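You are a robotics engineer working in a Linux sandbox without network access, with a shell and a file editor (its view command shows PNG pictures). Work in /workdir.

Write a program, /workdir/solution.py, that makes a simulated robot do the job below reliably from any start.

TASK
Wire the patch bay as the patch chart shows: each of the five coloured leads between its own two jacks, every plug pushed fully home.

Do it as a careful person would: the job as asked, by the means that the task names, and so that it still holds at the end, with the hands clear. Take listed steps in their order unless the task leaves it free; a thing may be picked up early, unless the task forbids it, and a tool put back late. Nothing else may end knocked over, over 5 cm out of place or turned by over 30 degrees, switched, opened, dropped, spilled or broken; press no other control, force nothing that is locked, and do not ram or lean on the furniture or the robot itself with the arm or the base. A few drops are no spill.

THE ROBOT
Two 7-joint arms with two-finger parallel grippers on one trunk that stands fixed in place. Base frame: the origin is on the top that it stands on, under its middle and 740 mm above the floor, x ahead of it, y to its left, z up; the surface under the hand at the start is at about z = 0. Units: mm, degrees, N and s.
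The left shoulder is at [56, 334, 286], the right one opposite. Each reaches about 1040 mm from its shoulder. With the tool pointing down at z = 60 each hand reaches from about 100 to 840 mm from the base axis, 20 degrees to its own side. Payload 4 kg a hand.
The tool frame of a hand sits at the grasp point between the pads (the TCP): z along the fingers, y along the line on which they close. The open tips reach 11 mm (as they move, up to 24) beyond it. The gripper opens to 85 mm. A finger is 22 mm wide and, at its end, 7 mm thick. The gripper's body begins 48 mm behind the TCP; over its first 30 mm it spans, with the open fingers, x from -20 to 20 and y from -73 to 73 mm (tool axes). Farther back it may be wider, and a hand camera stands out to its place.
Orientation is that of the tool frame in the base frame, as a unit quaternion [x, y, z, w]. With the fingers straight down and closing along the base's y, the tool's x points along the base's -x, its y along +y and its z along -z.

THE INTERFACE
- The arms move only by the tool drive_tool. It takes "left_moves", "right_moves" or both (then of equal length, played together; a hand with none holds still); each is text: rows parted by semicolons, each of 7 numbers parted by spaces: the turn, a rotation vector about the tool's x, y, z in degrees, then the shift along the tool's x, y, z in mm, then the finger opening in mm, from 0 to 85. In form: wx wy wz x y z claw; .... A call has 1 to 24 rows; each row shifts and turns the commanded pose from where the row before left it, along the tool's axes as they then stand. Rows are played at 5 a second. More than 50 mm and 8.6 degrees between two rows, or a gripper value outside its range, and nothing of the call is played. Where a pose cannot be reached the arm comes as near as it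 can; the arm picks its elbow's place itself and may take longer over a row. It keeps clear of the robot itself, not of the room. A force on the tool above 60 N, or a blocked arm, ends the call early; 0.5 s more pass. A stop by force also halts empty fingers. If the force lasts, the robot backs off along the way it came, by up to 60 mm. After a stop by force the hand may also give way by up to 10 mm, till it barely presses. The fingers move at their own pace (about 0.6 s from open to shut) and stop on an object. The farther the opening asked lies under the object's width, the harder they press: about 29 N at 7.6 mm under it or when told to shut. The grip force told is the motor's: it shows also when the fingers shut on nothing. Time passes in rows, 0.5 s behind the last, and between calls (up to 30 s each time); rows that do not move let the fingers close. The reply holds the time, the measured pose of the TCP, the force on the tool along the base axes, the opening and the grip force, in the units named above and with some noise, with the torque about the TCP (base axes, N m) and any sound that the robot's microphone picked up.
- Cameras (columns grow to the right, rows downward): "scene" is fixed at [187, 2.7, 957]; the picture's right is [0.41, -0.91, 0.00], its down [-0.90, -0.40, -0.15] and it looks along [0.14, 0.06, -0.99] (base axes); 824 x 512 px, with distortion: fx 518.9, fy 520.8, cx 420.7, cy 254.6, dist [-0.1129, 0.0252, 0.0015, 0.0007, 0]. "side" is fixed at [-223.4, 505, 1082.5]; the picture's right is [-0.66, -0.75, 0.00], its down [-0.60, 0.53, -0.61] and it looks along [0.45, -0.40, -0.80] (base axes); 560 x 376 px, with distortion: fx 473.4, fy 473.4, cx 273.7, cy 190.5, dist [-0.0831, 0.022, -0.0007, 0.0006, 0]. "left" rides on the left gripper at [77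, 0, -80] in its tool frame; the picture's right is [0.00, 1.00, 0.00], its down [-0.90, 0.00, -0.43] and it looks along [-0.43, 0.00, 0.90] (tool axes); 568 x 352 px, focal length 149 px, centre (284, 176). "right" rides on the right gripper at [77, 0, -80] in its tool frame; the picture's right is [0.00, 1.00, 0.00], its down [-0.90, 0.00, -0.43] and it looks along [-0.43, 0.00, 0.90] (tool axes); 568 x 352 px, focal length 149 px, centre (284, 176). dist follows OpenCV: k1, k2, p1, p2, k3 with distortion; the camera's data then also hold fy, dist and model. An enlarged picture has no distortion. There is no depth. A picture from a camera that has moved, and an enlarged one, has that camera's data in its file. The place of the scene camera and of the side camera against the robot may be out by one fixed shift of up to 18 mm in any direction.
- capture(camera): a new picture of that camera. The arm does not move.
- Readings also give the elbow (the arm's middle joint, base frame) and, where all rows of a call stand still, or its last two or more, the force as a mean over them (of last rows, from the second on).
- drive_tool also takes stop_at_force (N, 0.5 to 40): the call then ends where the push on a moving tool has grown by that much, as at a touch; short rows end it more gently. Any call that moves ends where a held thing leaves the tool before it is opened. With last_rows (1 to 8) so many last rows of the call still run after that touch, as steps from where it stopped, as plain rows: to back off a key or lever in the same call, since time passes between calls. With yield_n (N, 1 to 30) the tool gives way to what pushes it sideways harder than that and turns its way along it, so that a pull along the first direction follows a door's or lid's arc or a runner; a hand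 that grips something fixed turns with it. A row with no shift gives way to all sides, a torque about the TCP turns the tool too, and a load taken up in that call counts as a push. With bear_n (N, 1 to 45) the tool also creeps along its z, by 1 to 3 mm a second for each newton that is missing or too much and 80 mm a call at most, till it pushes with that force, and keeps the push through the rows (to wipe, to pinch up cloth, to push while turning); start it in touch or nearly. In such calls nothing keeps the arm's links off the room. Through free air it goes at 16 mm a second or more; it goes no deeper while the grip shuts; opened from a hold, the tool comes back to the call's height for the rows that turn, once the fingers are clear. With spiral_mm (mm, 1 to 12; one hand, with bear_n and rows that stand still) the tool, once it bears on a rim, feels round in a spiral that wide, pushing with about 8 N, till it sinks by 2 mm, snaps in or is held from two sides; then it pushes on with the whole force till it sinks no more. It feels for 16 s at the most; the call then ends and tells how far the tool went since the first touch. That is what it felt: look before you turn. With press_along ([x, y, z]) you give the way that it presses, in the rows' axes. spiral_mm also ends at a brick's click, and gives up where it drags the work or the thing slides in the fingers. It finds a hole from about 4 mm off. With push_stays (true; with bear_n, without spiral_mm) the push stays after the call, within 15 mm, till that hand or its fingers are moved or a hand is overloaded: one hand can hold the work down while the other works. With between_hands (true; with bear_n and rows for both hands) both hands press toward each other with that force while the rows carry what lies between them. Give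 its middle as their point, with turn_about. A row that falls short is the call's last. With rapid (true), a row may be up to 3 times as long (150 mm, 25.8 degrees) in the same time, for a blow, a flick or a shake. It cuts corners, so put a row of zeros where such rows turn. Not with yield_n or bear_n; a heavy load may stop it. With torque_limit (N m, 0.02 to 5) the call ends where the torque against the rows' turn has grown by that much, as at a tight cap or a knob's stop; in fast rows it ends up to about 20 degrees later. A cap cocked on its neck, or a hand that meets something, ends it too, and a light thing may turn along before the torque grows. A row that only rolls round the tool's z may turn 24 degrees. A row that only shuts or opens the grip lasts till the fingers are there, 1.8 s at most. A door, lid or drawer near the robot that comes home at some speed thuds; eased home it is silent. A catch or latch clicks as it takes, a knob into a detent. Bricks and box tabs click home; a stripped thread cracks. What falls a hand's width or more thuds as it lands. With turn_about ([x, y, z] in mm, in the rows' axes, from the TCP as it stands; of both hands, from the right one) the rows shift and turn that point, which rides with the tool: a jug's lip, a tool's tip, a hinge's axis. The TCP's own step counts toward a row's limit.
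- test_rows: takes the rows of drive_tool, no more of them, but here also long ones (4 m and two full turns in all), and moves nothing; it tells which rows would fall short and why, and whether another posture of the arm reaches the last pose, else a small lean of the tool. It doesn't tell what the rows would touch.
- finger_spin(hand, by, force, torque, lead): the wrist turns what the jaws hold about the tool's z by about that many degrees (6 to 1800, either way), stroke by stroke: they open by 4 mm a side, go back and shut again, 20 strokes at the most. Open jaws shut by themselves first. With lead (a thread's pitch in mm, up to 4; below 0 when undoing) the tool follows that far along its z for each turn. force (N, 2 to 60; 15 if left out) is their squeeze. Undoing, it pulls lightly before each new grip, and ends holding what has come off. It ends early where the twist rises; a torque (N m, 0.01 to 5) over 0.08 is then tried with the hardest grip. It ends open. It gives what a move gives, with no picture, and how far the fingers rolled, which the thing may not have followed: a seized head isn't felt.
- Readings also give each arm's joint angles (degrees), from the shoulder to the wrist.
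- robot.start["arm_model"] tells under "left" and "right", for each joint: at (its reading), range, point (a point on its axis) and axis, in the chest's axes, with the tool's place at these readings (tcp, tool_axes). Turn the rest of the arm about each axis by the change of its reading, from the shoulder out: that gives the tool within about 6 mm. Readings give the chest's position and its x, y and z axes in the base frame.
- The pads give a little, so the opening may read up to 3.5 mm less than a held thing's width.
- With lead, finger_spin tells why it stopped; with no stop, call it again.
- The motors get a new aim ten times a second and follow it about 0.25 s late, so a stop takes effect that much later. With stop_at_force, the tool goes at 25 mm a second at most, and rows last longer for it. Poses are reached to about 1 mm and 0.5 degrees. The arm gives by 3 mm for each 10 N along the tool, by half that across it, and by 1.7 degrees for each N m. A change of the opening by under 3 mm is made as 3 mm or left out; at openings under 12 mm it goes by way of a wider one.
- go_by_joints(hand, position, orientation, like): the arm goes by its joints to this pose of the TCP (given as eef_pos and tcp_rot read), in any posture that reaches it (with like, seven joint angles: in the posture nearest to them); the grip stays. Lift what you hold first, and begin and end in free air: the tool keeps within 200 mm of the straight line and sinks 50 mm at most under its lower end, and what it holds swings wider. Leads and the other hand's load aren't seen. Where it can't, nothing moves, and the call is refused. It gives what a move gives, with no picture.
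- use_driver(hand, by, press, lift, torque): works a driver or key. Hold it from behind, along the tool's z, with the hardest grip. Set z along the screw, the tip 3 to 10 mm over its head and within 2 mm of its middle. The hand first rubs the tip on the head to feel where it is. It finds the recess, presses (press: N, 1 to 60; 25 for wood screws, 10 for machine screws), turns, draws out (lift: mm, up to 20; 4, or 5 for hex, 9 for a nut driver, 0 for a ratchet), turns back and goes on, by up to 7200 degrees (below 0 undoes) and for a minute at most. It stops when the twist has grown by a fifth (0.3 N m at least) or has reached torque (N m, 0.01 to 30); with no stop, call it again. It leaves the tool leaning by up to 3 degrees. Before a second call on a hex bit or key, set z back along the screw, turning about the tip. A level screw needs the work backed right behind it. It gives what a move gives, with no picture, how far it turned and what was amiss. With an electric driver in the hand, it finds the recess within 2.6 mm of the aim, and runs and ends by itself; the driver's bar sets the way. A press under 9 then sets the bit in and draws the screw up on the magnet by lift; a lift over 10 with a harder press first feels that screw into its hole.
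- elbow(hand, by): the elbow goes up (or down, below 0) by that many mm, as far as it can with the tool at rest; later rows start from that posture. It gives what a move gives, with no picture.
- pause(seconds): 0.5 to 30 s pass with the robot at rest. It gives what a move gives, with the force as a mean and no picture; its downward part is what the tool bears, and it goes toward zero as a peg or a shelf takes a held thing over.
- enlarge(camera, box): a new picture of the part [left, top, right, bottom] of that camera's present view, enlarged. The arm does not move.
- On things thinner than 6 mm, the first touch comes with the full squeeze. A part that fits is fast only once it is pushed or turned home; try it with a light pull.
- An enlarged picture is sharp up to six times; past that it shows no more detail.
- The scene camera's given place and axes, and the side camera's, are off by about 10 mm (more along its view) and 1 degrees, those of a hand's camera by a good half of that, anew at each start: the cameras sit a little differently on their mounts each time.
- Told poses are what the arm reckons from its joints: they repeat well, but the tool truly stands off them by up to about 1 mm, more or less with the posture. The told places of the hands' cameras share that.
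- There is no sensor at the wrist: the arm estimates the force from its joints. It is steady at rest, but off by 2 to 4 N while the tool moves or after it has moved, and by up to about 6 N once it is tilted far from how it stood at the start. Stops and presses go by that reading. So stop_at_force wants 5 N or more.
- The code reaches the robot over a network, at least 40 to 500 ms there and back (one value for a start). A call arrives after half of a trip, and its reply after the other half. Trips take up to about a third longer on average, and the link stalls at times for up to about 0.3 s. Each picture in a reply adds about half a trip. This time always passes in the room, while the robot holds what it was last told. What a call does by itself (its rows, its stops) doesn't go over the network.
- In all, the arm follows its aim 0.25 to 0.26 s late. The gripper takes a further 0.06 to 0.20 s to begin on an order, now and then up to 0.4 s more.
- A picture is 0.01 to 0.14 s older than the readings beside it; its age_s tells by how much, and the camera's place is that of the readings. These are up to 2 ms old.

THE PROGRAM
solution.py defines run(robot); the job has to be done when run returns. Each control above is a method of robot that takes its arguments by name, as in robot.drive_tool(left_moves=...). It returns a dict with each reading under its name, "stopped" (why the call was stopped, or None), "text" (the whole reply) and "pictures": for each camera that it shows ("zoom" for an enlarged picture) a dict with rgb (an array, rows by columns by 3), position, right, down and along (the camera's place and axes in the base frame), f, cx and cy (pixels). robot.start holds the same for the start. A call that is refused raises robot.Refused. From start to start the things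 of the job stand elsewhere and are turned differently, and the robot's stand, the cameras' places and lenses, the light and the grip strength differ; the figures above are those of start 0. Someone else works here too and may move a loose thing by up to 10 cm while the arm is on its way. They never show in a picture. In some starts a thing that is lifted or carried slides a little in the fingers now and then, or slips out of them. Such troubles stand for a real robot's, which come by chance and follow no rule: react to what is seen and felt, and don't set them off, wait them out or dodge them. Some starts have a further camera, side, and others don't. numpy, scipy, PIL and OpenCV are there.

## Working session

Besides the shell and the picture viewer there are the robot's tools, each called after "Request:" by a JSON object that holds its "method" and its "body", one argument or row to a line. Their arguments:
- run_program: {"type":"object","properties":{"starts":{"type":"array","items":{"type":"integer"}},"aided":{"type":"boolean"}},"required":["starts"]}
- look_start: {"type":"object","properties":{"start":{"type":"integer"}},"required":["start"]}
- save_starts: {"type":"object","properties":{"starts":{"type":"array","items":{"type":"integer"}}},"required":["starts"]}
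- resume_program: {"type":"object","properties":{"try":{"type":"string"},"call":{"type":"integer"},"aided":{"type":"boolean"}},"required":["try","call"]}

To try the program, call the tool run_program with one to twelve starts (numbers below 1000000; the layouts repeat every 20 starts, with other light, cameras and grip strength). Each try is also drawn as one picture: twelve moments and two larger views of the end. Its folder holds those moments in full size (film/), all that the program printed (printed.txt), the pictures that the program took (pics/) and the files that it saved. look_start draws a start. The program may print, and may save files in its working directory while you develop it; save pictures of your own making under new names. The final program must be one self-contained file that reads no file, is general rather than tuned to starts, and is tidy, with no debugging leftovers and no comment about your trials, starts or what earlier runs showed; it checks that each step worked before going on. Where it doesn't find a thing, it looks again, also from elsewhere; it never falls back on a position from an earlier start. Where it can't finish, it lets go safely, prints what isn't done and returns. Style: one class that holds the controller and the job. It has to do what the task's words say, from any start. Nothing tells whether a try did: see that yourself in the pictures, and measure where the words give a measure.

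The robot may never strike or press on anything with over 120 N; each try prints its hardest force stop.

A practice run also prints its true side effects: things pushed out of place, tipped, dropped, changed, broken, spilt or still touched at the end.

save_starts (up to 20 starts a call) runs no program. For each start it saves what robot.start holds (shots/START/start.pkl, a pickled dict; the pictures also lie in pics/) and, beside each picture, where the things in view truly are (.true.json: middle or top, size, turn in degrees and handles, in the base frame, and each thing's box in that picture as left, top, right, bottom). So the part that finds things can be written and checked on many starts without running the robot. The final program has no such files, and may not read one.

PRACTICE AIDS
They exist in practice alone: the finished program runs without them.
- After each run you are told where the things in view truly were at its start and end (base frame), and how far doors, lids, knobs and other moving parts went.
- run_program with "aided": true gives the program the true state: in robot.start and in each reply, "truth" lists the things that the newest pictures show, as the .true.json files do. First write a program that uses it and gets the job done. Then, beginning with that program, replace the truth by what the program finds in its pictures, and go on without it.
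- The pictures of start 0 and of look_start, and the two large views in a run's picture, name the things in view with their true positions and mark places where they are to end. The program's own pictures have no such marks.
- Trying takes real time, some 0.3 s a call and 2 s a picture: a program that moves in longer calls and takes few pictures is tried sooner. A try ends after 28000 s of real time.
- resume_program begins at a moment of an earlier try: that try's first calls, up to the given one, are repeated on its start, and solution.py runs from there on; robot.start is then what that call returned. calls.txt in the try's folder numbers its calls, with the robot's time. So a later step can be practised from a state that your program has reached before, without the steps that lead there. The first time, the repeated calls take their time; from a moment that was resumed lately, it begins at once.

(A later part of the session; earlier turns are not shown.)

```bash
cd /workdir; cat src/g_job.py src/z_dev.py
```

```text
    # ------------------------------------------------------------ handling

    def holds_plug(self, hand):
        return 9.0 < self.readings[hand + "_opening"] < 17.0

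    def sight(self, plan, colour):
        """Looks at a plan's plug from close by; its pose, or None if it isn't there."""
        hand, where = plan["hand"], plan["plug"][:3]
        pictures = self.begin(plan) and self.take_pair(hand, plan["route"][:2], where, 65.0)
        if not pictures:
            return None
        self.look_for_bay(hand)
        near = [each for each, plugs in self.loose.items() if any(np.linalg.norm(plug[:3] - where) < 70 for plug in plugs)]
        self.note_plugs(pictures, near)
        plug = min(self.loose[colour], key=lambda plug: np.linalg.norm(plug[:3] - where), default=None)
        return plug if plug is not None and np.linalg.norm(plug[:3] - where) < 30 else None

    def take(self, plan, plug):
        """Grasps a plug from where the hand has looked at it, much as planned; the hold, or None with the hand empty."""
        hand, route = plan["hand"], plan["route"]
        options = []
        for grasp in self.grasps(hand, plug, plan["grasp"]["hold"][3], margin=0.0):
            change = wrap(grasp["stance"][3:] - route[3][3:])
            if np.linalg.norm(change) < 25:
                stance = np.r_[grasp["stance"][:3], route[3][3:] + change]
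                options.append({"route": [backed(stance, far) for far in (np.linalg.norm(route[2] - route[3]), 18, 0)],
                                "hold": grasp["hold"], "cost": grasp["cost"] + np.linalg.norm(change) / 40})
        grasp = self.playable(hand, options)
        if not grasp:
            return None
        if self.move(hand, grasp["route"][:2], step=30.0):
            self.move(hand, grasp["route"][2:], step=5.0, stop_at_force=10)
            if np.linalg.norm(self.tool(hand)[0] - grasp["route"][2][:3]) < 5.5:
                self.set_fingers(hand, 0.0)
                if self.holds_plug(hand):
                    return grasp["hold"]
        self.let_go(hand)
        return None

    def catch(self, hand, colour, showing, options):
        """Grasps the plug that hangs from the other hand; whether it holds it."""
        self.active = hand
        plan = self.choose(options)
        self.set_fingers(hand, WIDE_GAP)
        if plan and self.begin(plan):
            route, where, reach = plan["route"], showing["spot"], 80.0
            for _ in range(4):
                self.ask("pause", seconds=6)
                pictures = self.take_pair(hand, route[1:3], where + [[0, 0, 30], [0, 0, -50]], reach)
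                plug = self.find_hanging(pictures, colour, where, reach) if pictures else None
                if plug is None:
                    break
                off, where, reach = np.linalg.norm(plug[:3] - where), plug[:3], 30.0
                route = self.catch_route(plug, route[0][3])
                if off < 25 and self.play(hand, [route[3:5]], [0], step=12.0):
                    self.set_fingers(hand, 0.0)
                    if self.holds_plug(hand):
                        return True
                    self.set_fingers(hand, WIDE_GAP)
                    self.move(hand, [route[3]], step=12.0)
            self.play(hand, [route[:1]], [0])
        return False

    def let_go(self, hand):
        """Opens the fingers and draws the hand back along them, out of any cord, and up."""
        self.set_fingers(hand, GAP)
        here = self.stance(hand)
        backs = [shifted(drawn_back(here, far), 12 * UP) for far in (150, 110, 70, 35, 0)]
        if not self.play(hand, [[back, raised(back, SAFE_Z)] for back in backs], range(0, 10, 2), step=25.0):
            self.move(hand, [raised(self.stance(hand), SAFE_Z)], step=25.0)

    def lift(self, hand):
        """Slowly draws a lead up by its held plug, as nearly straight and as high as the arm can."""
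        here = self.stance(hand)
        inward = unit((self.models[hand]["points"][1] - here[:3]) * [1, 1, 0])
        routes, costs = [], []
        for height, far, slant in product((480.0, 420.0, 360.0, 280.0), (0, 70, 140), (here[5], 0.0, -45.0)):
            top = raised(shifted(here, far * inward), height)
            routes.append([shifted(here, 100 * UP), np.r_[top[:4], 0.0, slant]])
            costs.append((480 - height) / 50 + far / 100 + abs(slant - here[5]) / 200)
        self.play(hand, routes, costs, stop_at_force=18)

    def lay_down(self, hand):
        """Lowers a held lead to the desk, where plugs have lain before, and lets go of it."""
        here = self.stance(hand)
        ends = [np.r_[spot, 35.0, here[3] + turn, 0, 0] for spot in self.desk[:20] for turn in (0, -60, 60)]
        others = [plug[:3] for plugs in self.loose.values() for plug in plugs]
        costs = [np.linalg.norm(end - here) / 200 + 3 * ramp(self.room_distance(end[:3]), 90, 30)
                 + 3 * any(np.linalg.norm(end[:3] - other) < 90 for other in others) for end in ends]
        self.play(hand, [[raised(here, 420), raised(end, 420), end] for end in ends], costs, step=25.0)
        self.let_go(hand)

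    def stand_over(self, hand, jack, hold):
        """The route that stands a held plug over a jack and takes it home; None if there is no room."""
        here = self.stance(hand)
        way = self.playable(hand, [
            {"route": [raised(self.over(home), here[2]), self.over(home), home],
             "cost": way["cost"] + abs(home[3] - here[3]) / 25}
            for way in self.insertions(hand, jack, hold) for home in self.windings(way["stance"], here[3])])
        return way and way["route"]

    def line_up(self, hand, jack, grasped):
        """Stands the held plug over a jack, as both measure; the stance in which it will be home, or None."""
        route = self.stand_over(hand, jack, grasped) if firm(grasped) else None
        for _ in range(4):
            if not (route and self.move(hand, route[:2], step=30.0) and self.holds_plug(hand)):
                break
            hold = self.measure_hold(hand, grasped)
            if hold is None and self.move(hand, [shifted(self.stance(hand), 30 * UP)]):
                hold = self.measure_hold(hand, grasped)
            if hold is None or not firm(hold):
                break
            picture = self.photograph(hand, self.on_bay(JACKS[jack]), 85.0)
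            if not (self.track_bay(picture, least=0.2) or self.look_for_bay(hand)):
                break
            route = self.stand_over(hand, jack, hold)
            miss = route and route[1] - self.stance(hand)
            if route and np.linalg.norm(miss[:2]) < 25 and np.linalg.norm(miss[3:]) < 9:
                return shifted(route[2], self.jack_places(picture)[jack] - self.on_bay(JACKS[jack]))
        return None

    def enter(self, hand, home, offsets):
        """Feels for the jack's mouth at these offsets; the stance for home once the pin is in, or None."""
        for offset in offsets:
            aim = shifted(home, turned(home[3]) @ np.r_[offset, 0])
            if not self.move(hand, [shifted(aim, UP * (PIN_LENGTH + 5))], step=25.0) or not self.holds_plug(hand):
                return None
            self.move(hand, [shifted(aim, UP * (PIN_LENGTH - 12))], step=2.5, stop_at_force=10)
            if self.stance(hand)[2] - aim[2] < PIN_LENGTH - 7:
                return aim
            self.move(hand, [shifted(self.stance(hand, home[3]), 8 * UP)])
        return None

    def push_home(self, hand, home):
        """Pushes the pin down its jack and eases off; whether the plug was heard to snap home."""
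        self.heard.discard("snap")
        goal = shifted(home, -4 * UP)
        for _ in range(3):
            self.move(hand, [goal], step=3.0, stop_at_force=40)
            push = self.readings[hand + "_contact_force"][2]
            if "snap" in self.heard or self.readings["stopped"] or push > 32:
                break
            goal = shifted(self.stance(hand), -3 * UP)
        self.last_push = (self.stance(hand)[2] - home[2], push, bool(self.readings["stopped"]))
        self.move(hand, [shifted(self.stance(hand), UP * 0.18 * max(push, 0))])
        return "snap" in self.heard

    def plug_in(self, hand, colour, jack, hold):
        """Puts a held plug into a jack; whether it went home."""
        for count, offsets in enumerate(SEARCHES):
            home = self.line_up(hand, jack, hold)
            if home is None:
                break
            aim = self.enter(hand, home, offsets)
            if aim is not None and self.push_home(hand, aim):
                self.seated[jack] = colour
                return True
            self.setbacks += [home] * (count > 0)
            self.move(hand, [raised(self.stance(hand), self.over(home)[2])], step=15.0)
        return False

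    def hand_over(self, hand, hold):
        """Raises a hand until the lead can hang from it once the other hand lets go."""
        self.active = hand
        plug, heading = self.tool(other_than(hand))[0], self.stance(hand)[3]
        tops = [self.hanger(plug - slack * UP, heading, slant, hold) for slack in (50, 100, 150) for slant in (-45.0, -10.0)]
        self.play(hand, [[top] for top in tops], range(0, 12, 2), step=30.0)

    def hold_both(self, colour, hold):
        """Has the free hand catch the twin of the active hand's plug; the pairing that they stand ready for, or None."""
        hand, other = self.active, other_than(self.active)
        for _ in range(6):
            self.take_turn(hand)
            showing = self.holds_plug(hand) and self.choose(self.showings(hand, colour, hold))
            if not showing:
                break
            options = self.catches(other, colour, showing)
            if self.choose(options) and self.begin(showing) and self.holds_plug(hand) and self.catch(other, colour, showing, options):
                self.active = hand
                if self.play(hand, [showing["route"][1:2]], [0], step=30.0):
                    return showing
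                self.active = other
                self.let_go(other)
            self.setbacks.append(showing["stance"])
        self.take_turn(hand)
        return None

    def seat_first(self, colour, hold):
        """Seats one plug of the lead that the active hand holds up, catching anew a plug that won't go in.

        The hand that holds the lead afterwards is the active one; gives its hold.
        """
        for _ in range(4):
            holds = {self.active: hold, other_than(self.active): CATCH_HOLD}
            pair = self.hold_both(colour, hold)
            if not pair:
                break
            first = self.active = pair["first"]
            second, hold = other_than(first), holds[first]
            done = self.plug_in(first, colour, pair["jacks"][first], hold)
            if done or self.holds_plug(second):
                hold = holds[second]
                if not done:
                    self.hand_over(second, hold)
                self.active = first
                self.let_go(first)
                self.take_turn(second)
            if done:
                break
        return hold

    def best_pick(self, plugs):
        """The cheapest plan of either hand to take one of these plugs, with that hand ready; or None."""
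        hand, other = self.active, other_than(self.active)
        plan = self.choose(self.picks(hand, plugs))
        if not plan or plan["cost"] > 2.5:
            options = self.picks(other, plugs)
            better = self.choose(options)
            if better and (not plan or better["cost"] < plan["cost"] - 1):
                self.take_turn(other)
                plan = self.choose(options)
        if plan and self.openings[self.active] != GAP:
            self.set_fingers(self.active, GAP)
        return plan

    def take_loose(self, colour, variety):
        """Finds a lead on the desk and grasps one of its plugs; the hold, or None."""
        self.search_desk([colour], 12, 1, variety)
        if len(self.loose[colour]) == 1:
            self.survey(self.loose[colour][0], variety)
        plan = self.best_pick(self.loose[colour])
        if not plan:
            self.loose[colour] = []
            return None
        plug = self.sight(plan, colour)
        hold = None if plug is None else self.take(plan, plug)
        if hold is None:
            self.setbacks.append(plan["route"][3])
            self.survey(plan["plug"], variety)
        return hold

    def take_seated(self, jack):
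        """Pulls a plug out of its jack; the hold, or None."""
        colour = self.seated.pop(jack)
        plan = self.best_pick([self.seated_plug(jack)])
        if plan and self.begin(plan):
            self.look_for_bay(self.active)
            hold = self.take(plan, self.seated_plug(jack))
            if hold is not None:
                self.move(self.active, [shifted(self.stance(self.active), (PIN_LENGTH + 15) * UP)], step=8.0)
                if self.holds_plug(self.active):
                    self.heard.discard("pop")
                    self.proud.pop(jack, None)
                    return hold
                self.let_go(self.active)
            self.setbacks.append(plan["route"][3])
        self.seated[jack] = colour
        self.inspect()
        return None

    def wire(self, colour, variety):
        """One try at getting a lead into its jacks; a lead that is partly in is pulled and plugged anew."""
        taken = sorted(set(self.wiring[colour]) & set(self.seated), key=lambda jack: jack not in self.proud)
        hold = self.take_seated(taken[0]) if taken else self.take_loose(colour, variety)
        if hold is None:
            return
        self.loose[colour] = []
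        if len(taken) < 2:
            self.lift(self.active)
            hold = self.seat_first(colour, hold)
        hand, jacks = self.active, self.open_jacks(colour)
        if len(jacks) == 2 and self.holds_plug(hand):
            self.lay_down(hand)
            return
        if len(jacks) == 1 and self.holds_plug(hand) and not self.plug_in(hand, colour, jacks[0], hold):
            self.play(hand, [[shifted(self.stance(hand), -drop * UP)] for drop in (70, 45, 20)], range(3), stop_at_force=7)
        self.let_go(hand)
        if self.is_wired(colour):
            self.setbacks = []

    def is_wired(self, colour):
        return all(jack in self.seated and jack not in self.proud for jack in self.wiring[colour])

    # ------------------------------------------------------------ the job

    def find_things(self):
        """Finds the bay and the chart from afar, with the hands drawn aside if need be; whether they show."""
        pictures = self.robot.start["pictures"]
        for _ in range(4):
            found = [self.find_bay(picture, (380, 0), (280, 620)) for picture in pictures.values()]
            best, share, _ = max(found, key=lambda each: each[1])
            if share > 0.7:
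                self.bay = np.median([bay for bay, share, _ in found if share > 0.7 and np.abs(bay - best).max() < 60], 0)
                self.chart, _ = self.find_chart(list(pictures.values()))
                return True
            for hand, side in zip(HANDS, (1, -1)):
                self.move(hand, [shifted(self.stance(hand), [-30.0, 60.0 * side, 40.0])])
            pictures = {name: self.ask("capture", camera=name)["pictures"][name] for name in pictures}
        return False

    def read_wiring(self):
        """Reads the chart from close by, from another side if it doesn't read plainly."""
        hand = self.active
        for turn in (0, 30, -30, 15, -15):
            middle = self.on_chart(self.chart[None], np.zeros((1, 2)))[0, 0]
            options = self.views_of(hand, middle, 300.0, (25.0, 45.0))
            for option in options:
                option["cost"] = abs(wrap(option["route"][0][3] - self.chart[2] - 90 - turn)) / 20
            plan = self.choose([option for option in options if option["cost"] < 3])
            if plan and self.begin(plan):
                picture = self.photograph(hand, middle, 190.0)
                chart, plainness = self.find_chart([picture])
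                if plainness > 0.75:
                    self.chart = chart
                    self.wiring = self.read_chart(picture)
                    if self.wiring:
                        return True
        return False

    def get_bearings(self):
        """Finds the bay, sets the hands' cameras right and reads the chart; whether the work can begin."""
        if not self.find_things():
            return False
        for hand in 2 * HANDS:
            if hand not in self.mounts:
                self.take_turn(hand)
                self.calibrate(hand)
        for hand in reversed(self.mounts) if len(self.mounts) == 2 else ():
            self.take_turn(hand)
            if self.read_wiring():
                return True
        return False

    def inspect(self):
        """Looks at the bay from several sides and notes the plugs that have left their jacks or stand proud."""
        hand, seen_from, views = self.active, [], []
        self.take_turn(hand)
        for _ in range(7):
            if len(views) < 4 and self.fresh_view(hand, self.views_of(hand, self.on_bay(20 * UP), 330.0, (35.0,)), seen_from):
                self.tag = "inspect"
                picture = self.photograph(hand, self.on_bay(JACKS + 20 * UP), 30.0)
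                if self.track_bay(picture, least=0.2) or self.look_for_bay(hand):
                    views.append((picture, self.jack_places(picture)))
        allowed = 2.5 if "pop" in self.heard else 4.0
        self.heard.discard("pop")
        for jack in list(self.seated) if views else ():
            rise, plainness = self.rise_of(views, jack)
            self.proud.pop(jack, None)
            if plainness < 0.22:
                del self.seated[jack]
            elif rise > allowed:
                self.proud[jack] = rise

    def run(self):
        if not self.get_bearings():
            print("Not done: the bay or the chart could not be made out.")
            return
        self.search_desk(self.wiring, 4, 2)
        order = sorted(self.wiring, key=lambda colour: np.abs(JACKS[self.wiring[colour], 0]) @ [1.0, 1.1])
        for lap in range(4):
            for colour, count in product(order, range(3)):
                if not self.is_wired(colour):
                    self.wire(colour, variety=2.0 * (lap + count > 1))
                    if "pop" in self.heard:
                        self.inspect()
            self.inspect()
            if all(map(self.is_wired, order)):
                break
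        self.park(self.active)
        for colour in order:
            if not self.is_wired(colour):
                print(f"Not done: the {colour} lead is not home in both of its jacks.")


import pickle, time, functools, traceback
np.set_printoptions(precision=1, suppress=True, linewidth=200)
MAX_PLACES = 10


class Proxy:
    def __init__(self, robot):
        self._r = robot; self.start = robot.start; self.Refused = robot.Refused; self.n = 0; self.zooms = 0; self.truth = None; self.t = 0
    def __getattr__(self, name):
        def call(**kw):
            try: r = getattr(self._r, name)(**kw)
            except self.Refused as e:
                print("    !! refused after call", self.n, name, str(e)[:400], {k: np.round(v, 2).tolist() for k, v in kw.items() if k in ("position", "like")}); raise
            self.n += 1
            self.t = r.get("t", self.t); self.truth = r.get("truth", self.truth)
            if name == "enlarge": self.zooms += 1
            if r.get("stopped") and "stop_at_force" not in kw: print("    !! call", self.n, r["stopped"])
            if "heard" in r["text"] and "snap" not in r["text"]: print("    !! call", self.n, r["text"][r["text"].index("heard"):][:60])
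            return r
        return call


class Dev(PatchBayJob):
    pics = []
    places = 0
    STATE = "openings parked active casts print_map mounts bay chart wiring seated loose desk setbacks proud".split()
    def say(self, *a): print(f"[{self.robot.n} t{self.robot.t:.0f} r{time.time()-self.t0:.0f}]", *a, flush=True)
    def true_plugs(self, colour):
        return [t for t in self.robot.truth or [] if t["name"] == colour + " plug"]
    def photograph(self, hand, points, radius):
        p = super().photograph(hand, points, radius)
        self.pics.append(dict(p, rgb=None, zoom=self.robot.zooms, call=self.robot.n, hand=hand, tool=self.tool(hand), truth=self.robot.truth, bay=self.bay.copy(), tag=getattr(self, "tag", None)))
        self.tag = None
        return p
    def calibrate(self, hand):
        ok = super().calibrate(hand); self.say("calib", hand, ok, "res", np.round(np.max(getattr(self, "last_quality", 0)), 2), np.round(self.mounts.get(hand, 0), 2).tolist(), self.bay); return ok
    def survey(self, target, *a, **k):
        ok = super().survey(target, *a, **k)
        self.say("survey", self.active, self.in_bay(target[:3])[:2].round(), "" if ok else "SURVEY FAILED", " ".join(k[0] + str(np.r_[self.in_bay(p[:3]) + UP * BAY_TOP, wrap(p[3] - self.bay[2]), p[4]].round().astype(int).tolist()).replace(" ", "") for k, v in self.loose.items() for p in v)); return ok
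    def wire(self, colour, variety=0.0):
        self.states[self.robot.n] = pickle.dumps({k: getattr(self, k) for k in self.STATE})
        self.places += 1
        if self.places > MAX_PLACES: raise RuntimeError("dev cap")
        self.colour = colour; self.say("WIRE", colour); super().wire(colour, variety)
    def best_pick(self, plugs):
        plan = super().best_pick(plugs)
        if plan: self.say(" pick", plan["hand"], "cost %.1f" % plan["cost"], "angle", plan["grasp"]["hold"][3], "roll", plan["grasp"]["roll"], "head %.0f" % wrap(plan["route"][3][3] - self.bay[2]), "swing" * (plan["swing"] is not None))
        else: self.say(" NO PICK", plugs)
        return plan
    def begin(self, plan):
        r = super().begin(plan)
        if "spot" in plan: self.say(" show", plan["hand"], "first", plan["first"], plan["jacks"], "cost %.1f" % plan["cost"], "heads %.0f/%.0f" % (wrap(plan["route"][0][3] - self.bay[2]), wrap(plan["stance"][3] - self.bay[2])), "z %.0f slant %.0f" % (plan["spot"][2], plan["route"][0][5]), "swing" * (plan["swing"] is not None), "" if r else "FAILED")
        elif not r: self.say("  BEGIN FAILED", plan["hand"], plan["swing"] is not None, self.stance(plan["hand"]), plan["route"][0], self.readings["stopped"])
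        return r
    def park(self, hand):
        super().park(hand)
        if hand not in self.parked: self.say("  PARK FAILED", hand, self.stance(hand), self.readings[hand + "_joint angles"])
    def lift(self, hand):
        super().lift(hand)
        if self.readings["stopped"] or self.tool(hand)[0][2] < 400 or not self.holds_plug(hand): self.say("  LIFT", self.stance(hand), self.readings["stopped"], self.readings[hand + "_contact_force"], self.readings[hand + "_opening"])
    def find_hanging(self, pictures, colour, near, reach):
        r = super().find_hanging(pictures, colour, near, reach); p, fit, edges, every = self.last_hang; tr = ""
        for q in self.pics[-2:]: q["tag"] = ("hang", colour, near, reach)
        for t in self.true_plugs(colour):
            d = plug_points(p, (10,))[0] - t["centre"]
            if t["centre"][2] < 400: tr = ("true tilt", t.get("tilt"), "err", d @ turned(self.stance(self.active)[3]))
        self.say("  hang", "NONE" * (r is None), "off", (p[:3] - near) @ turned(self.stance(self.active)[3]), "tilt %.0f fit %.2f edges %.2f" % (p[4] + 90, fit, edges), np.round(every, 2).tolist(), *tr); return r
    def catch(self, hand, *a):
        r = super().catch(hand, *a)
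        if not r: self.say("  CATCH FAILED", self.trail[-5:])
        return r
    def hand_over(self, hand, low): self.say("  HAND OVER"); super().hand_over(hand, low)
    def take_seated(self, jack): self.say("  PULL", jack); return super().take_seated(jack)
    def sight(self, plan, colour):
        r = super().sight(plan, colour)
        if r is None: self.say("  NOT SIGHTED", self.loose[colour], self.readings["stopped"])
        return r
    def take(self, plan, plug):
        g = super().take(plan, plug)
        if g is None: self.say("  TAKE FAILED", self.trail[-5:], plug)
        return g
    def drive(self, hand, rows, **guard):
        r = super().drive(hand, rows, **guard); self.trail = getattr(self, "trail", [])[-8:] + [(self.robot.n, round(self.readings[hand + "_opening"]), round(self.readings[hand + "_eef_pos"][2]), "stop" * (not r))]; return r
    def rise_of(self, views, jack):
        r = super().rise_of(views, jack); self.rises.append("%d:%.0f/%.2f" % (jack, *r)); return r
    def inspect(self):
        self.rises = []; old = set(self.seated); super().inspect(); self.say("inspect", " ".join(self.rises), "STRUCK" * bool(old - set(self.seated)), old - set(self.seated) or "", self.proud or "")
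    def measure_hold(self, hand, hold):
        self.tag = ("hold", self.colour, hold); r = super().measure_hold(hand, hold); h = self.last_hold[0]
        place, axes = self.tool(hand); tr = ""
        for t in self.true_plugs(self.colour):
            c = (np.array(t["centre"]) - place) @ axes
            if np.linalg.norm(c) < 60: tr = ("true", t.get("tilt"), "dcentre", held_point(h, 10) - c)
        self.hold_text = (h - hold, "%.2f" % self.last_hold[2], "tilt %.1f" % np.degrees(np.arccos(-(axes @ hold_way(h))[2])), *tr)
        if r is None or self.last_hold[2] < 1.15 or abs(h[3] - hold[3]) > 10: self.say("  HOLD", "NONE" * (r is None), *self.hold_text)
        return r
    def line_up(self, hand, jack, hold):
        r = super().line_up(hand, jack, hold); self.line_text = (jack, self.bay, np.round(self.last_quality, 2).tolist(), *getattr(self, "hold_text", ()))
        if r is None: self.say("  LINE UP FAILED", *self.line_text, self.readings[hand + "_opening"])
        return r
    def enter(self, hand, home, offsets):
        r = super().enter(hand, home, offsets)
        if r is None or np.abs(r - home).max() > 0: self.say("  ENTER", "MISSED" if r is None else ((r - home)[:3] @ turned(home[3]))[:2], *self.line_text)
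        return r
    def push_home(self, hand, home):
        r = super().push_home(hand, home); self.say("  push" if r else "  PUSH FAILED", np.array(self.last_push), *getattr(self, "line_text", ())[:1], *getattr(self, "hold_text", ())); return r
    def lay_down(self, hand): super().lay_down(hand); self.say("  LAID DOWN", self.in_bay(self.tool(hand)[0]))
    def look_for_bay(self, hand):
        old = self.bay.copy(); r = super().look_for_bay(hand)
        if np.abs(self.bay - old).max() > 4: self.say("  BAY", r, self.bay - old, "%.2f" % self.last_quality)
        return r


def resumed(robot, name, call):
    J = Dev.__new__(Dev); P = Proxy(robot); now = robot.start
    P.start = pickle.load(open(f"/workdir/runs/{name}/log.pkl", "rb")).get("start") or pickle.load(open(f"/workdir/shots/{name.split('start')[1]}/start.pkl", "rb"))
    J.__init__(P); J.readings = now; P.n = call; J.t0 = time.time(); J.pics = []; J.states = {}
    states = pickle.load(open(f"/workdir/runs/{name}/log.pkl", "rb"))["states"]
    for k, v in pickle.loads(states[max(c for c in states if c <= call)]).items(): setattr(J, k, v)
    return J


def finish(J, todo):
    try:
        todo()
    except Exception:
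        print(traceback.format_exc()[-900:] if "dev cap" not in traceback.format_exc() else "DEV CAP")
    pickle.dump({"pics": J.pics, "states": J.states, "start": J.robot.start}, open("log.pkl", "wb"))
    J.say("END seated", len(J.seated), "places", J.places)


def run(robot):
    J = Dev(Proxy(robot)); J.t0 = time.time(); J.pics = []; J.states = {}
    finish(J, J.run)
```

```bash
cd /workdir; cat src/e_plugs.py; cat t_plan.py; cat src/z_test1.py | head -5
```

```text
    # ------------------------------------------------------------ the plugs

    @staticmethod
    def tint_map(picture, colour):
        """For each pixel, how much it has a lead's colour and how dark it is."""
        red, blue, light = log_hue(cv2.GaussianBlur(picture["rgb"], (0, 0), 0.7), picture["cast"])
        usual = np.percentile(light, 60)
        hue = np.array(HUES[colour])
        if colour == "white":
            tint = ramp(np.hypot(red - hue[0], blue - hue[1]), 0.24, 0.1) * ramp(light, usual - 0.45, usual - 0.1)
        else:
            along = (red * hue[0] + blue * hue[1]) / np.hypot(*hue)
            tint = ramp(along / np.hypot(*hue), 0.4, 0.68) * ramp(along / (np.hypot(red, blue) + 1e-6), 0.8, 0.92)
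        return np.dstack([tint, ramp(light, usual - 0.25, usual - 0.8)]).astype(np.float32)

    @staticmethod
    def plug_score(picture, tints, plugs):
        """How well each of a batch of plug poses fits a picture: about 1 for a true one, 0 for none."""
        middle, axis = plugs[:, :3], pin_way(plugs)
        sight = unit(middle - picture["position"])
        across = unit(np.cross(axis, sight) + 1e-9)
        away, lengthwise = np.cross(across, axis), np.cross(sight, across)
        facing = np.sign(np.sum(axis * sight, 1))[:, None]
        frame = np.stack([axis, across, -facing * away, lengthwise], 1)

        def side(sign, margins):
            return [(t, sign * (BARREL_RADIUS + m), 0, 0) for t in (-15, -9, -3, 3, 9, 15) for m in margins]

        def ends(margins):
            return [(t * BARREL_HALF, s * 5.0, t * 4.9, t * m) for t in (-1, 1) for s in (-1, 1) for m in margins]

        def mean_at(spots):
            return sample(picture, tints, middle[:, None] + np.array(spots, float) @ frame).mean(1)

        inner, outer = (-0.6, -2.0, -5.0), (0.6, 2.0, 4.5)
        inside, beyond = mean_at(side(-1, inner) + side(1, inner) + 2 * ends(inner)), mean_at(ends(outer))
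        beside = np.sort([mean_at(side(sign, outer))[:, 0] for sign in (-1, 1)], 0)     # its twin may lie on one side
        boot, pin = (mean_at([(t * end, 0, 0, 0) for t in (21, 23, 25)]) for end in (-1, 1))
        return inside[:, 0] - 0.5 * beyond[:, 0] - [0.4, 0.1] @ beside + 0.2 * (boot[:, 1] - pin[:, 1])

    @staticmethod
    def edge_map(picture, blur):
        """For each pixel, the products of the colour gradients, taken against the light round it: xx, xy and yy."""
        light = np.square(picture["rgb"].astype(np.float32) + 8)
        image, gain = cv2.GaussianBlur(light, (0, 0), blur), cv2.GaussianBlur(light, (0, 0), blur + 3) ** -0.75
        gx, gy = (cv2.Scharr(image, -1, *order) * gain * (blur / 128) for order in ((1, 0), (0, 1)))
        return np.dstack([(gx * gx).sum(2), (gx * gy).sum(2), (gy * gy).sum(2)])

    @staticmethod
    def edge_score(picture, edges, plugs):
        """How strong the edges are along the outline of each of a batch of plug poses."""
        middle, axis = plugs[:, None, :3], pin_way(plugs)[:, None]
        t, aside, off, weights, slope = OUTLINE.T
        centres = middle + t[:, None] * axis
        sight = unit(centres - picture["position"])
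        across = unit(np.cross(axis, sight) + 1e-9)
        away = np.cross(across, axis)
        side = np.where(OUTLINE_KIND == 1, -np.sign(t * np.sum(axis * sight, -1)), -1.0)
        points = centres + aside[:, None] * across + (side * off)[..., None] * away
        tangents = np.where(OUTLINE_KIND[:, None] == 0, axis + slope[:, None] * across, unit(
            off[:, None] * across - (side * aside)[..., None] * away))
        x, y = np.moveaxis(unit(project(picture, points + tangents) - project(picture, points) + 1e-9), -1, 0)
        xx, xy, yy = np.moveaxis(sample(picture, edges, points, cv2.INTER_CUBIC), -1, 0)
        normal = np.sqrt(np.maximum(y * y * xx - 2 * x * y * xy + x * x * yy, 0))
        along = np.sqrt(np.maximum(x * x * xx + 2 * x * y * xy + y * y * yy, 0))
        return np.log1p(np.maximum(normal - 0.7 * along, 0) / 0.25) @ weights / weights.sum()

    def floor_under(self, points):
        return BAY_TOP * np.all(np.abs(self.in_bay(points)[..., :2]) < BAY_HALF, -1)

    def barrel_rays(self, picture, tints):
        """Rays from the camera to the blobs of a colour that are as thick as a barrel."""
        barrel = picture["f"] * 2 * BARREL_RADIUS / picture["position"][2]
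        blobs = cv2.GaussianBlur(tints[..., 0], (0, 0), barrel / 2.2) - cv2.GaussianBlur(tints[..., 0], (0, 0), 2 * barrel)
        size = int(1.5 * barrel) | 1
        rows, cols = np.nonzero((blobs == cv2.dilate(blobs, np.ones((size, size)))) & (blobs > 0.27))
        best = np.argsort(-blobs[rows, cols])[:12]
        rays = ray_of(picture, np.column_stack([cols[best], rows[best]]))
        return rays[rays[:, 2] < -0.2]

    def plug_scorer(self, pictures, colour):
        """A function that scores plug poses in these pictures: by colour, or by blurred or sharp edges too."""
        tints = [self.tint_map(picture, colour) for picture in pictures]
        for picture in pictures:
            if "edges" not in picture:
                picture["edges"] = [self.edge_map(picture, blur) for blur in (2.2, 1.0)]

        def score(plugs, sharpness=None):
            fits = [self.plug_score(picture, tint, plugs) for picture, tint in zip(pictures, tints)]
            fit = (np.mean(fits, 0) + np.min(fits, 0)) / 2
            if sharpness is None:
                return fit
            edges = [self.edge_score(picture, picture["edges"][sharpness], plugs) for picture in pictures]
            return np.mean(edges, 0) + (1.0, 0.4)[sharpness] * fit

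        return score, tints

    def find_plugs(self, pictures, colour):
        """The plugs of a colour that a pair of pictures shows, each with its score, the plainest first."""
        fit_of, tints = self.plug_scorer(pictures, colour)

        def score(plugs, sharpness=None):
            ends = plug_points(plugs, (-BARREL_HALF, BARREL_HALF, PIN_TIP - 3))
            sunk = np.maximum([4.0, 4.0, 0.0] + self.floor_under(ends) * [1, 1, 0] - ends[..., 2], 0).max(1)
            return fit_of(plugs, sharpness) - 0.02 * sunk

        def polish(start):
            rough, _ = self.search(lambda plugs: score(plugs, 0), start, [1.5, 1.5, 2.5, 4, 9], rounds=6, count=100)
            return self.search(lambda plugs: score(plugs, 1), rough, [0.5, 0.5, 1, 1, 3], rounds=9, count=100)

        def rough_fit(origin, ray):
            """The best fit on or right beside a ray that is none of the plugs known so far."""
            trials = np.column_stack([origin + np.outer((heights - origin[2]) / ray[2], ray), headings, rises])
            flat = trials[(heights == heights[0]) & (rises == 0)]
            trials = np.vstack([trials, *(flat + [x, y, 0, 0, 0] for x, y, _ in grid((12, 12), 4).reshape(-1, 3))])
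            for plug in known:
                trials = trials[np.linalg.norm(np.cross(trials[:, :3] - origin, unit(plug[:3] - origin)), axis=1) > 11]
            scores = score(trials) - 0.001 * np.abs(trials[:, 4]) if len(trials) else np.zeros(1)
            best = (None, 0.0)
            for _ in range(4):
                if scores.max() > 0.35 and best[1] < 0.8:
                    start = trials[np.argmax(scores)]
                    best = max(best, self.search(score, start, [3, 3, 3, 8, 10], rounds=6, count=80), key=lambda pair: pair[1])
                    scores[np.abs(wrap(trials[:, 3] - start[3])) < 45] = 0.0
            return best

        def is_new(plug):
            return self.room_distance(plug[:3]) > -2 and all(
                to_segment(plug_points(plug, (-8, 0, 8)), *plug_points(other, (-45, BARREL_HALF))).min() > 10 for other in known)

        heights, headings, rises = (x.ravel() for x in np.meshgrid(
            np.r_[7.0, 14:130:8], np.arange(0, 360, 20.0), [0, -30, 30, -60, -85]))
        known = [self.seated_plug(jack) for jack in self.seated]
        found = []
        for picture, tint in zip(pictures, tints):
            for ray in self.barrel_rays(picture, tint):
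                for _ in range(2):
                    plug, fit = rough_fit(picture["position"], ray)
                    if fit < 0.6 or not is_new(plug):
                        break
                    tilts = (0, -25, -50, -75) if plug[2] > 18 else (0,)
                    plug, edges = max((polish(np.r_[plug[:3], plug[3] + turn, tilt]) for turn in (0, 180) for tilt in tilts),
                                      key=lambda pair: pair[1])
                    if is_new(plug):
                        known.append(plug)
                        found.append((plug, fit_of(plug[None])[0], edges))
        return sorted(found, key=lambda each: -each[1])

    def find_hanging(self, pictures, colour, near, reach):
        """The plug that a pair of pictures shows hanging pin down within reach of a place; or None."""
        fit_of, _ = self.plug_scorer(pictures, colour)

        def posed(trials):
            """Plug poses for places and tilts toward x and y."""
            return np.column_stack([trials[:, :3], heading_of(trials[:, 3:]), np.hypot(*trials[:, 3:].T) - 90])

        def score(sharpness):
            return lambda trials: fit_of(posed(trials), sharpness) - ramp(np.hypot(*trials[:, 3:].T), 25, 60)

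        def polish(start):
            rough, _ = self.search(score(0), start, [3, 3, 4, 6, 6], rounds=7, count=120)
            return self.search(score(1), rough, [0.7, 0.7, 0.7, 2, 2], rounds=9, count=100)

        spots = (near + grid((reach, reach), 5).reshape(-1, 1, 3) + np.outer(np.arange(-48, 65, 8), UP)).reshape(-1, 3)
        trials = np.pad(spots, ((0, 0), (0, 2)))
        fits, found = fit_of(posed(trials)), []
        for _ in range(5):
            start = trials[np.argmax(fits)]
            found.append(polish(start))
            fits[np.linalg.norm(trials - start, axis=1) < 16] = -np.inf
        best, edges = max(found, key=lambda pair: pair[1])
        self.last_hang = (posed(best[None])[0], fit_of(posed(best[None]))[0], edges, sorted(e for _, e in found))
        return posed(best[None])[0] if edges > 1.1 else None

    def seated_plug(self, jack):
        return np.r_[self.on_bay(JACKS[jack]) + UP * (BARREL_HALF + self.proud.get(jack, 0.0)), 0.0, -90.0]

    def open_jacks(self, colour):
        return [jack for jack in self.wiring[colour] if jack not in self.seated]

    def loose_plugs(self, pictures, colour):
        """The plugs of a colour that show plainly in a pair of pictures and are not seated."""
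        plugs = [plug for plug, fit, edges in self.find_plugs(pictures, colour) if fit > 0.68 and fit + edges > 2.03]
        return [self.settled(plug, pictures) for plug in plugs[:len(self.open_jacks(colour))]]

    def settled(self, plug, pictures):
        """A plug that seems near the surface under it, moved along the line of sight to rest on that surface."""
        ends = plug_points(plug, (-BARREL_HALF, BARREL_HALF, PIN_TIP - 2))
        thickness = np.array([BARREL_RADIUS, BARREL_RADIUS, 0]) * np.cos(np.radians(plug[4])) + [0, 0, 2.5]
        gap = np.min(ends[:, 2] - thickness - self.floor_under(ends))
        sight = plug[:3] - np.mean([picture["position"] for picture in pictures], 0)
        if abs(gap) > np.linalg.norm(sight) / 70:
            return plug
        return np.r_[plug[:3] - gap * sight / min(sight[2], -0.5 * np.linalg.norm(sight)), plug[3:]]

    def take_pair(self, hand, route, target, radius):
        """Pictures of a target from each of two stances, or None if the hand doesn't get there."""
        pictures = []
        for stance in route:
            if not self.move(hand, [stance]):
                return None
            pictures.append(self.photograph(hand, target, radius))
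        return pictures

    def note_plugs(self, pictures, colours):
        """Brings what is known of the loose plugs of these colours up to date from a pair of pictures."""
        def in_view(plug):
            pixels = np.array([project(picture, plug[:3]) / picture["rgb"].shape[1::-1] for picture in pictures])
            return np.all((pixels > 0.08) & (pixels < 0.92))

        for colour in colours:
            seen = self.loose_plugs(pictures, colour)
            unseen = [old for old in self.loose[colour]
                      if not in_view(old) and all(np.linalg.norm(old[:3] - new[:3]) > 15 for new in seen)]
            self.loose[colour] = (seen + unseen)[:len(self.open_jacks(colour))]
            self.desk += [plug[:2] for plug in seen if plug[2] < 10]

    def survey(self, spot, variety=0.0):
        """Looks down on a spot of the desk and notes the bay and the loose plugs; False if no hand can."""
        target = np.r_[spot[:2], 0.0]
        for hand in (self.active, other_than(self.active)):
            options = [dict(view, cost=view["cost"] + variety * self.random.random())
                       for view in self.views_of(hand, target, 360.0, sweep=90.0)]
            if hand != self.active:
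                if not self.choose(options):
                    break
                self.take_turn(hand)
            plan = self.choose(options)
            pictures = plan and self.begin(plan) and self.take_pair(hand, plan["route"], target, 190.0)
            if pictures:
                if not self.track_bay(pictures[1], least=0.33):
                    self.look_for_bay(hand)
                self.note_plugs(pictures, [colour for colour in self.wiring if self.open_jacks(colour)])
                return True
        return False

    def search_desk(self, colours, count, enough, variety=0.0):
        """Surveys so many spots at most, until enough of the loose plugs of each of these colours are known."""
        spots = self.on_bay(np.array([[x, y, -BAY_TOP] for x, y in (
            (225, -40), (-225, -40), (40, 130), (0, -150), (0, 0), (-190, 110), (230, 110), (-180, -170), (180, -170),
            (380, -30), (-380, -30), (0, -280))], float))
        for spot in spots[:count]:
            if all(len(self.loose[colour]) >= enough for colour in colours):
                return
            self.survey(spot, variety=variety)

    def rise_of(self, views, jack):
        """How far a jack's plug stands proud in these views of the bay, and how plainly it shows at all."""
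        rises = np.arange(-3.0, PIN_LENGTH - 1)
        fits = [self.plug_score(picture, self.tint_map(picture, self.seated[jack]),
                                np.array([[*places[jack] + (BARREL_HALF + rise) * UP, 0.0, -90.0] for rise in rises]))
                for picture, places in views]
        fit = np.cbrt(np.mean(np.maximum(fits, 0) ** 3, 0))
        return rises[np.argmax(fit + 0.04 * (rises == 0))], fit.max()

    def measure_hold(self, hand, hold):
        """How the plug sits in the fingers now, if it was last known to sit in this hold; None if it doesn't show."""
        place, axes = self.tool(hand)
        picture = self.photograph(hand, place + np.array([held_point(hold, t) for t in (-26, 46)]) @ axes.T, 16.0)
        edges = [self.edge_map(picture, blur) for blur in (2.2, 1.0)]
        contact = held_point(hold, -AHEAD)

        def score(holds, sharpness):
            ways = hold_way(holds)
            way = ways @ axes.T
            plugs = np.column_stack([place + holds[:, :3] @ axes.T, heading_of(way), np.degrees(np.arcsin(way[:, 2]))])
            moved = held_point(holds, -AHEAD) - contact
            along = np.sum(moved * ways, 1)
            changes = np.column_stack([np.linalg.norm((moved - along[:, None] * ways)[:, ::2], axis=1) / 0.8, along / 2.5,
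                                       moved[:, 1] / 1.0, (holds[:, 3:] - hold[3:]) / 2.0])
            return self.edge_score(picture, edges[sharpness], plugs) - 0.025 * np.log1p(changes ** 2 / 3).sum(1)

        def moved_by(turn, slide):
            start = hold + [0, 0, 0, turn, 0]
            start[:3] = contact + (AHEAD + slide) * hold_way(start)
            return start

        def polish(start):
            return self.search(lambda holds: score(holds, 1), start, [0.7, 0.3, 0.7, 2, 0.7], rounds=10, count=120)

        starts = [moved_by(turn, slide) for turn in (-26, -13, 0, 13, 26, 40) for slide in (-6, -2, 2, 7, 12)]
        rough = [self.search(lambda holds: score(holds, 0), start, [1.5, 0.6, 1.5, 4, 1.5], rounds=4, count=64) for start in starts]
        rough.sort(key=lambda pair: -pair[1])
        found, fit = max((polish(start) for start, _ in rough[:6]), key=lambda pair: pair[1])
        sight = unit(found[:3] - CAMERA_AT)
        found, fit = max([(found, fit)] + [polish(found + np.r_[deeper * sight, turn, 0])
                                           for deeper, turn in ((-6, 0), (-3, 0), (3, 0), (6, 0), (-2, -5), (2, 5))],
                         key=lambda pair: pair[1])
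        self.last_hold = (found, 0, fit)
        return found if fit > 1.08 or np.linalg.norm((found - hold) / [3, 3, 3, 6, 6]) < 1 else None

from dev import *
from t_col import plugs
B=pickle.load(open('bays.pkl','rb'))
def setup(i):
    J=job(i); J.bay=B[i]; J.chart,_=J.find_chart(list(J.robot.start['pictures'].values())); J.mounts={h:np.zeros(6) for h in HANDS}
    J.wiring={'green': [3, 8], 'blue': [2, 7], 'red': [0, 10], 'white': [1, 11], 'yellow': [5, 6]}
    for k,c,a in plugs(i): J.loose[k].append(np.r_[c[:2],7,heading_of(a),0]); J.desk.append(c[:2])
    return J
def fake(J):
    """Moves the model arms in place of the robot."""
    J.readings=dict(J.readings,stopped=None); J.log=[]
    def put(hand,q):
        p,a,_,_=J.forward(hand,q[None]); J.readings[hand+'_joint angles']=np.degrees(q); J.readings[hand+'_eef_pos']=p[0]; J.readings[hand+'_tcp_rot']=Rotation.from_matrix(a[0]).as_quat()
    def move(hand,stances,step=45.0,turn=7.5,**g):
        q=J.posture(hand)[None]
        for s in in_rows([J.stance(hand,stances[0][3]),*stances]):
            for _ in range(4): q,e=J.step_toward(hand,q,s[None])
        put(hand,q[0])
        if e[0]>3: J.log.append('MISS%.0f'%e[0])
        return e[0]<3
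    def ask(control,**k):
        if control=='go_by_joints': put(k['hand'],np.radians(k['like']))
        return J.readings
    def fingers(hand,o): J.openings[hand]=o; J.readings[hand+'_opening']=max(o,14)
    J.move,J.ask,J.set_fingers=move,ask,fingers
    park=J.park
    def park2(h):
        park(h)
        if h not in J.parked: J.log.append('PARKFAIL')
    J.park=park2
if __name__=='__main__':
  for i in map(int,sys.argv[1:]):
    J=setup(i); fake(J); print('start',i,flush=True)
    for h in HANDS: J.take_turn(h)
    rel=lambda s:'%.0f'%wrap(s[3]-J.bay[2])
    for k in J.wiring:
        t0=time.time(); line=f'  {k:7s}'
        try:
            pl=J.best_pick(J.loose[k]); h=J.active; o=other_than(h); hold=pl['grasp']['hold']
            line+=f"{h[0]} c{pl['cost']:.1f} a{hold[3]:.0f} r{pl['grasp']['roll']:.0f} h{rel(pl['route'][3])}"
            J.begin(pl); J.move(h,pl['route'][:4]); J.set_fingers(h,0); J.loose[k]=[]; J.lift(h); line+=f" lift{J.tool(h)[0][2]:.0f}"
            def catch(o,k,sh,options):
                J.active=o; ca=J.choose(options)
                J.log.append(f"| show first {sh['first'][0]} j{sh['jacks'][sh['first']]} c{sh['cost']:.1f} {rel(sh['route'][0])}/{rel(sh['stance'])} z{sh['spot'][2]:.0f} s{sh['route'][0][5]:.0f}"+' sw'*(sh['swing'] is not None))
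                if not ca: J.log.append('NOCATCH'); return False
                J.log.append(f"| catch c{ca['cost']:.1f} {rel(ca['route'][4])}"); J.begin(ca); J.move(o,ca['route']); J.set_fingers(o,0); return True
            def plug_in(h,k,j,hold):
                r=J.stand_over(h,j,hold) if firm(hold) else None
                if not r: J.log.append('| NOIN'); return False
                J.log.append(f"| in{j} {rel(r[2])}"); J.move(h,r); J.seated[j]=k; return True
            J.catch,J.plug_in=catch,plug_in
            hold=J.seat_first(k,hold); (j,)=J.open_jacks(k); assert plug_in(J.active,k,j,hold); J.let_go(J.active); J.log.append('SETB%d'%len(J.setbacks)*bool(J.setbacks)); J.setbacks=[]
        except (TypeError,ValueError,AssertionError) as e:
            line+=' FAILED '+repr(e)[:60]; J.loose[k]=[]; J.seated.update({j:k for j in J.wiring[k]})
            for h in HANDS: J.let_go(h); J.take_turn(h)
        print(line,' '.join(J.log),'%.0fs'%(time.time()-t0),flush=True); J.log.clear()

def run(robot):
    import pickle, time
    J = PatchBayJob(robot); t0=time.time()
    pics = list(robot.start["pictures"].values())
```

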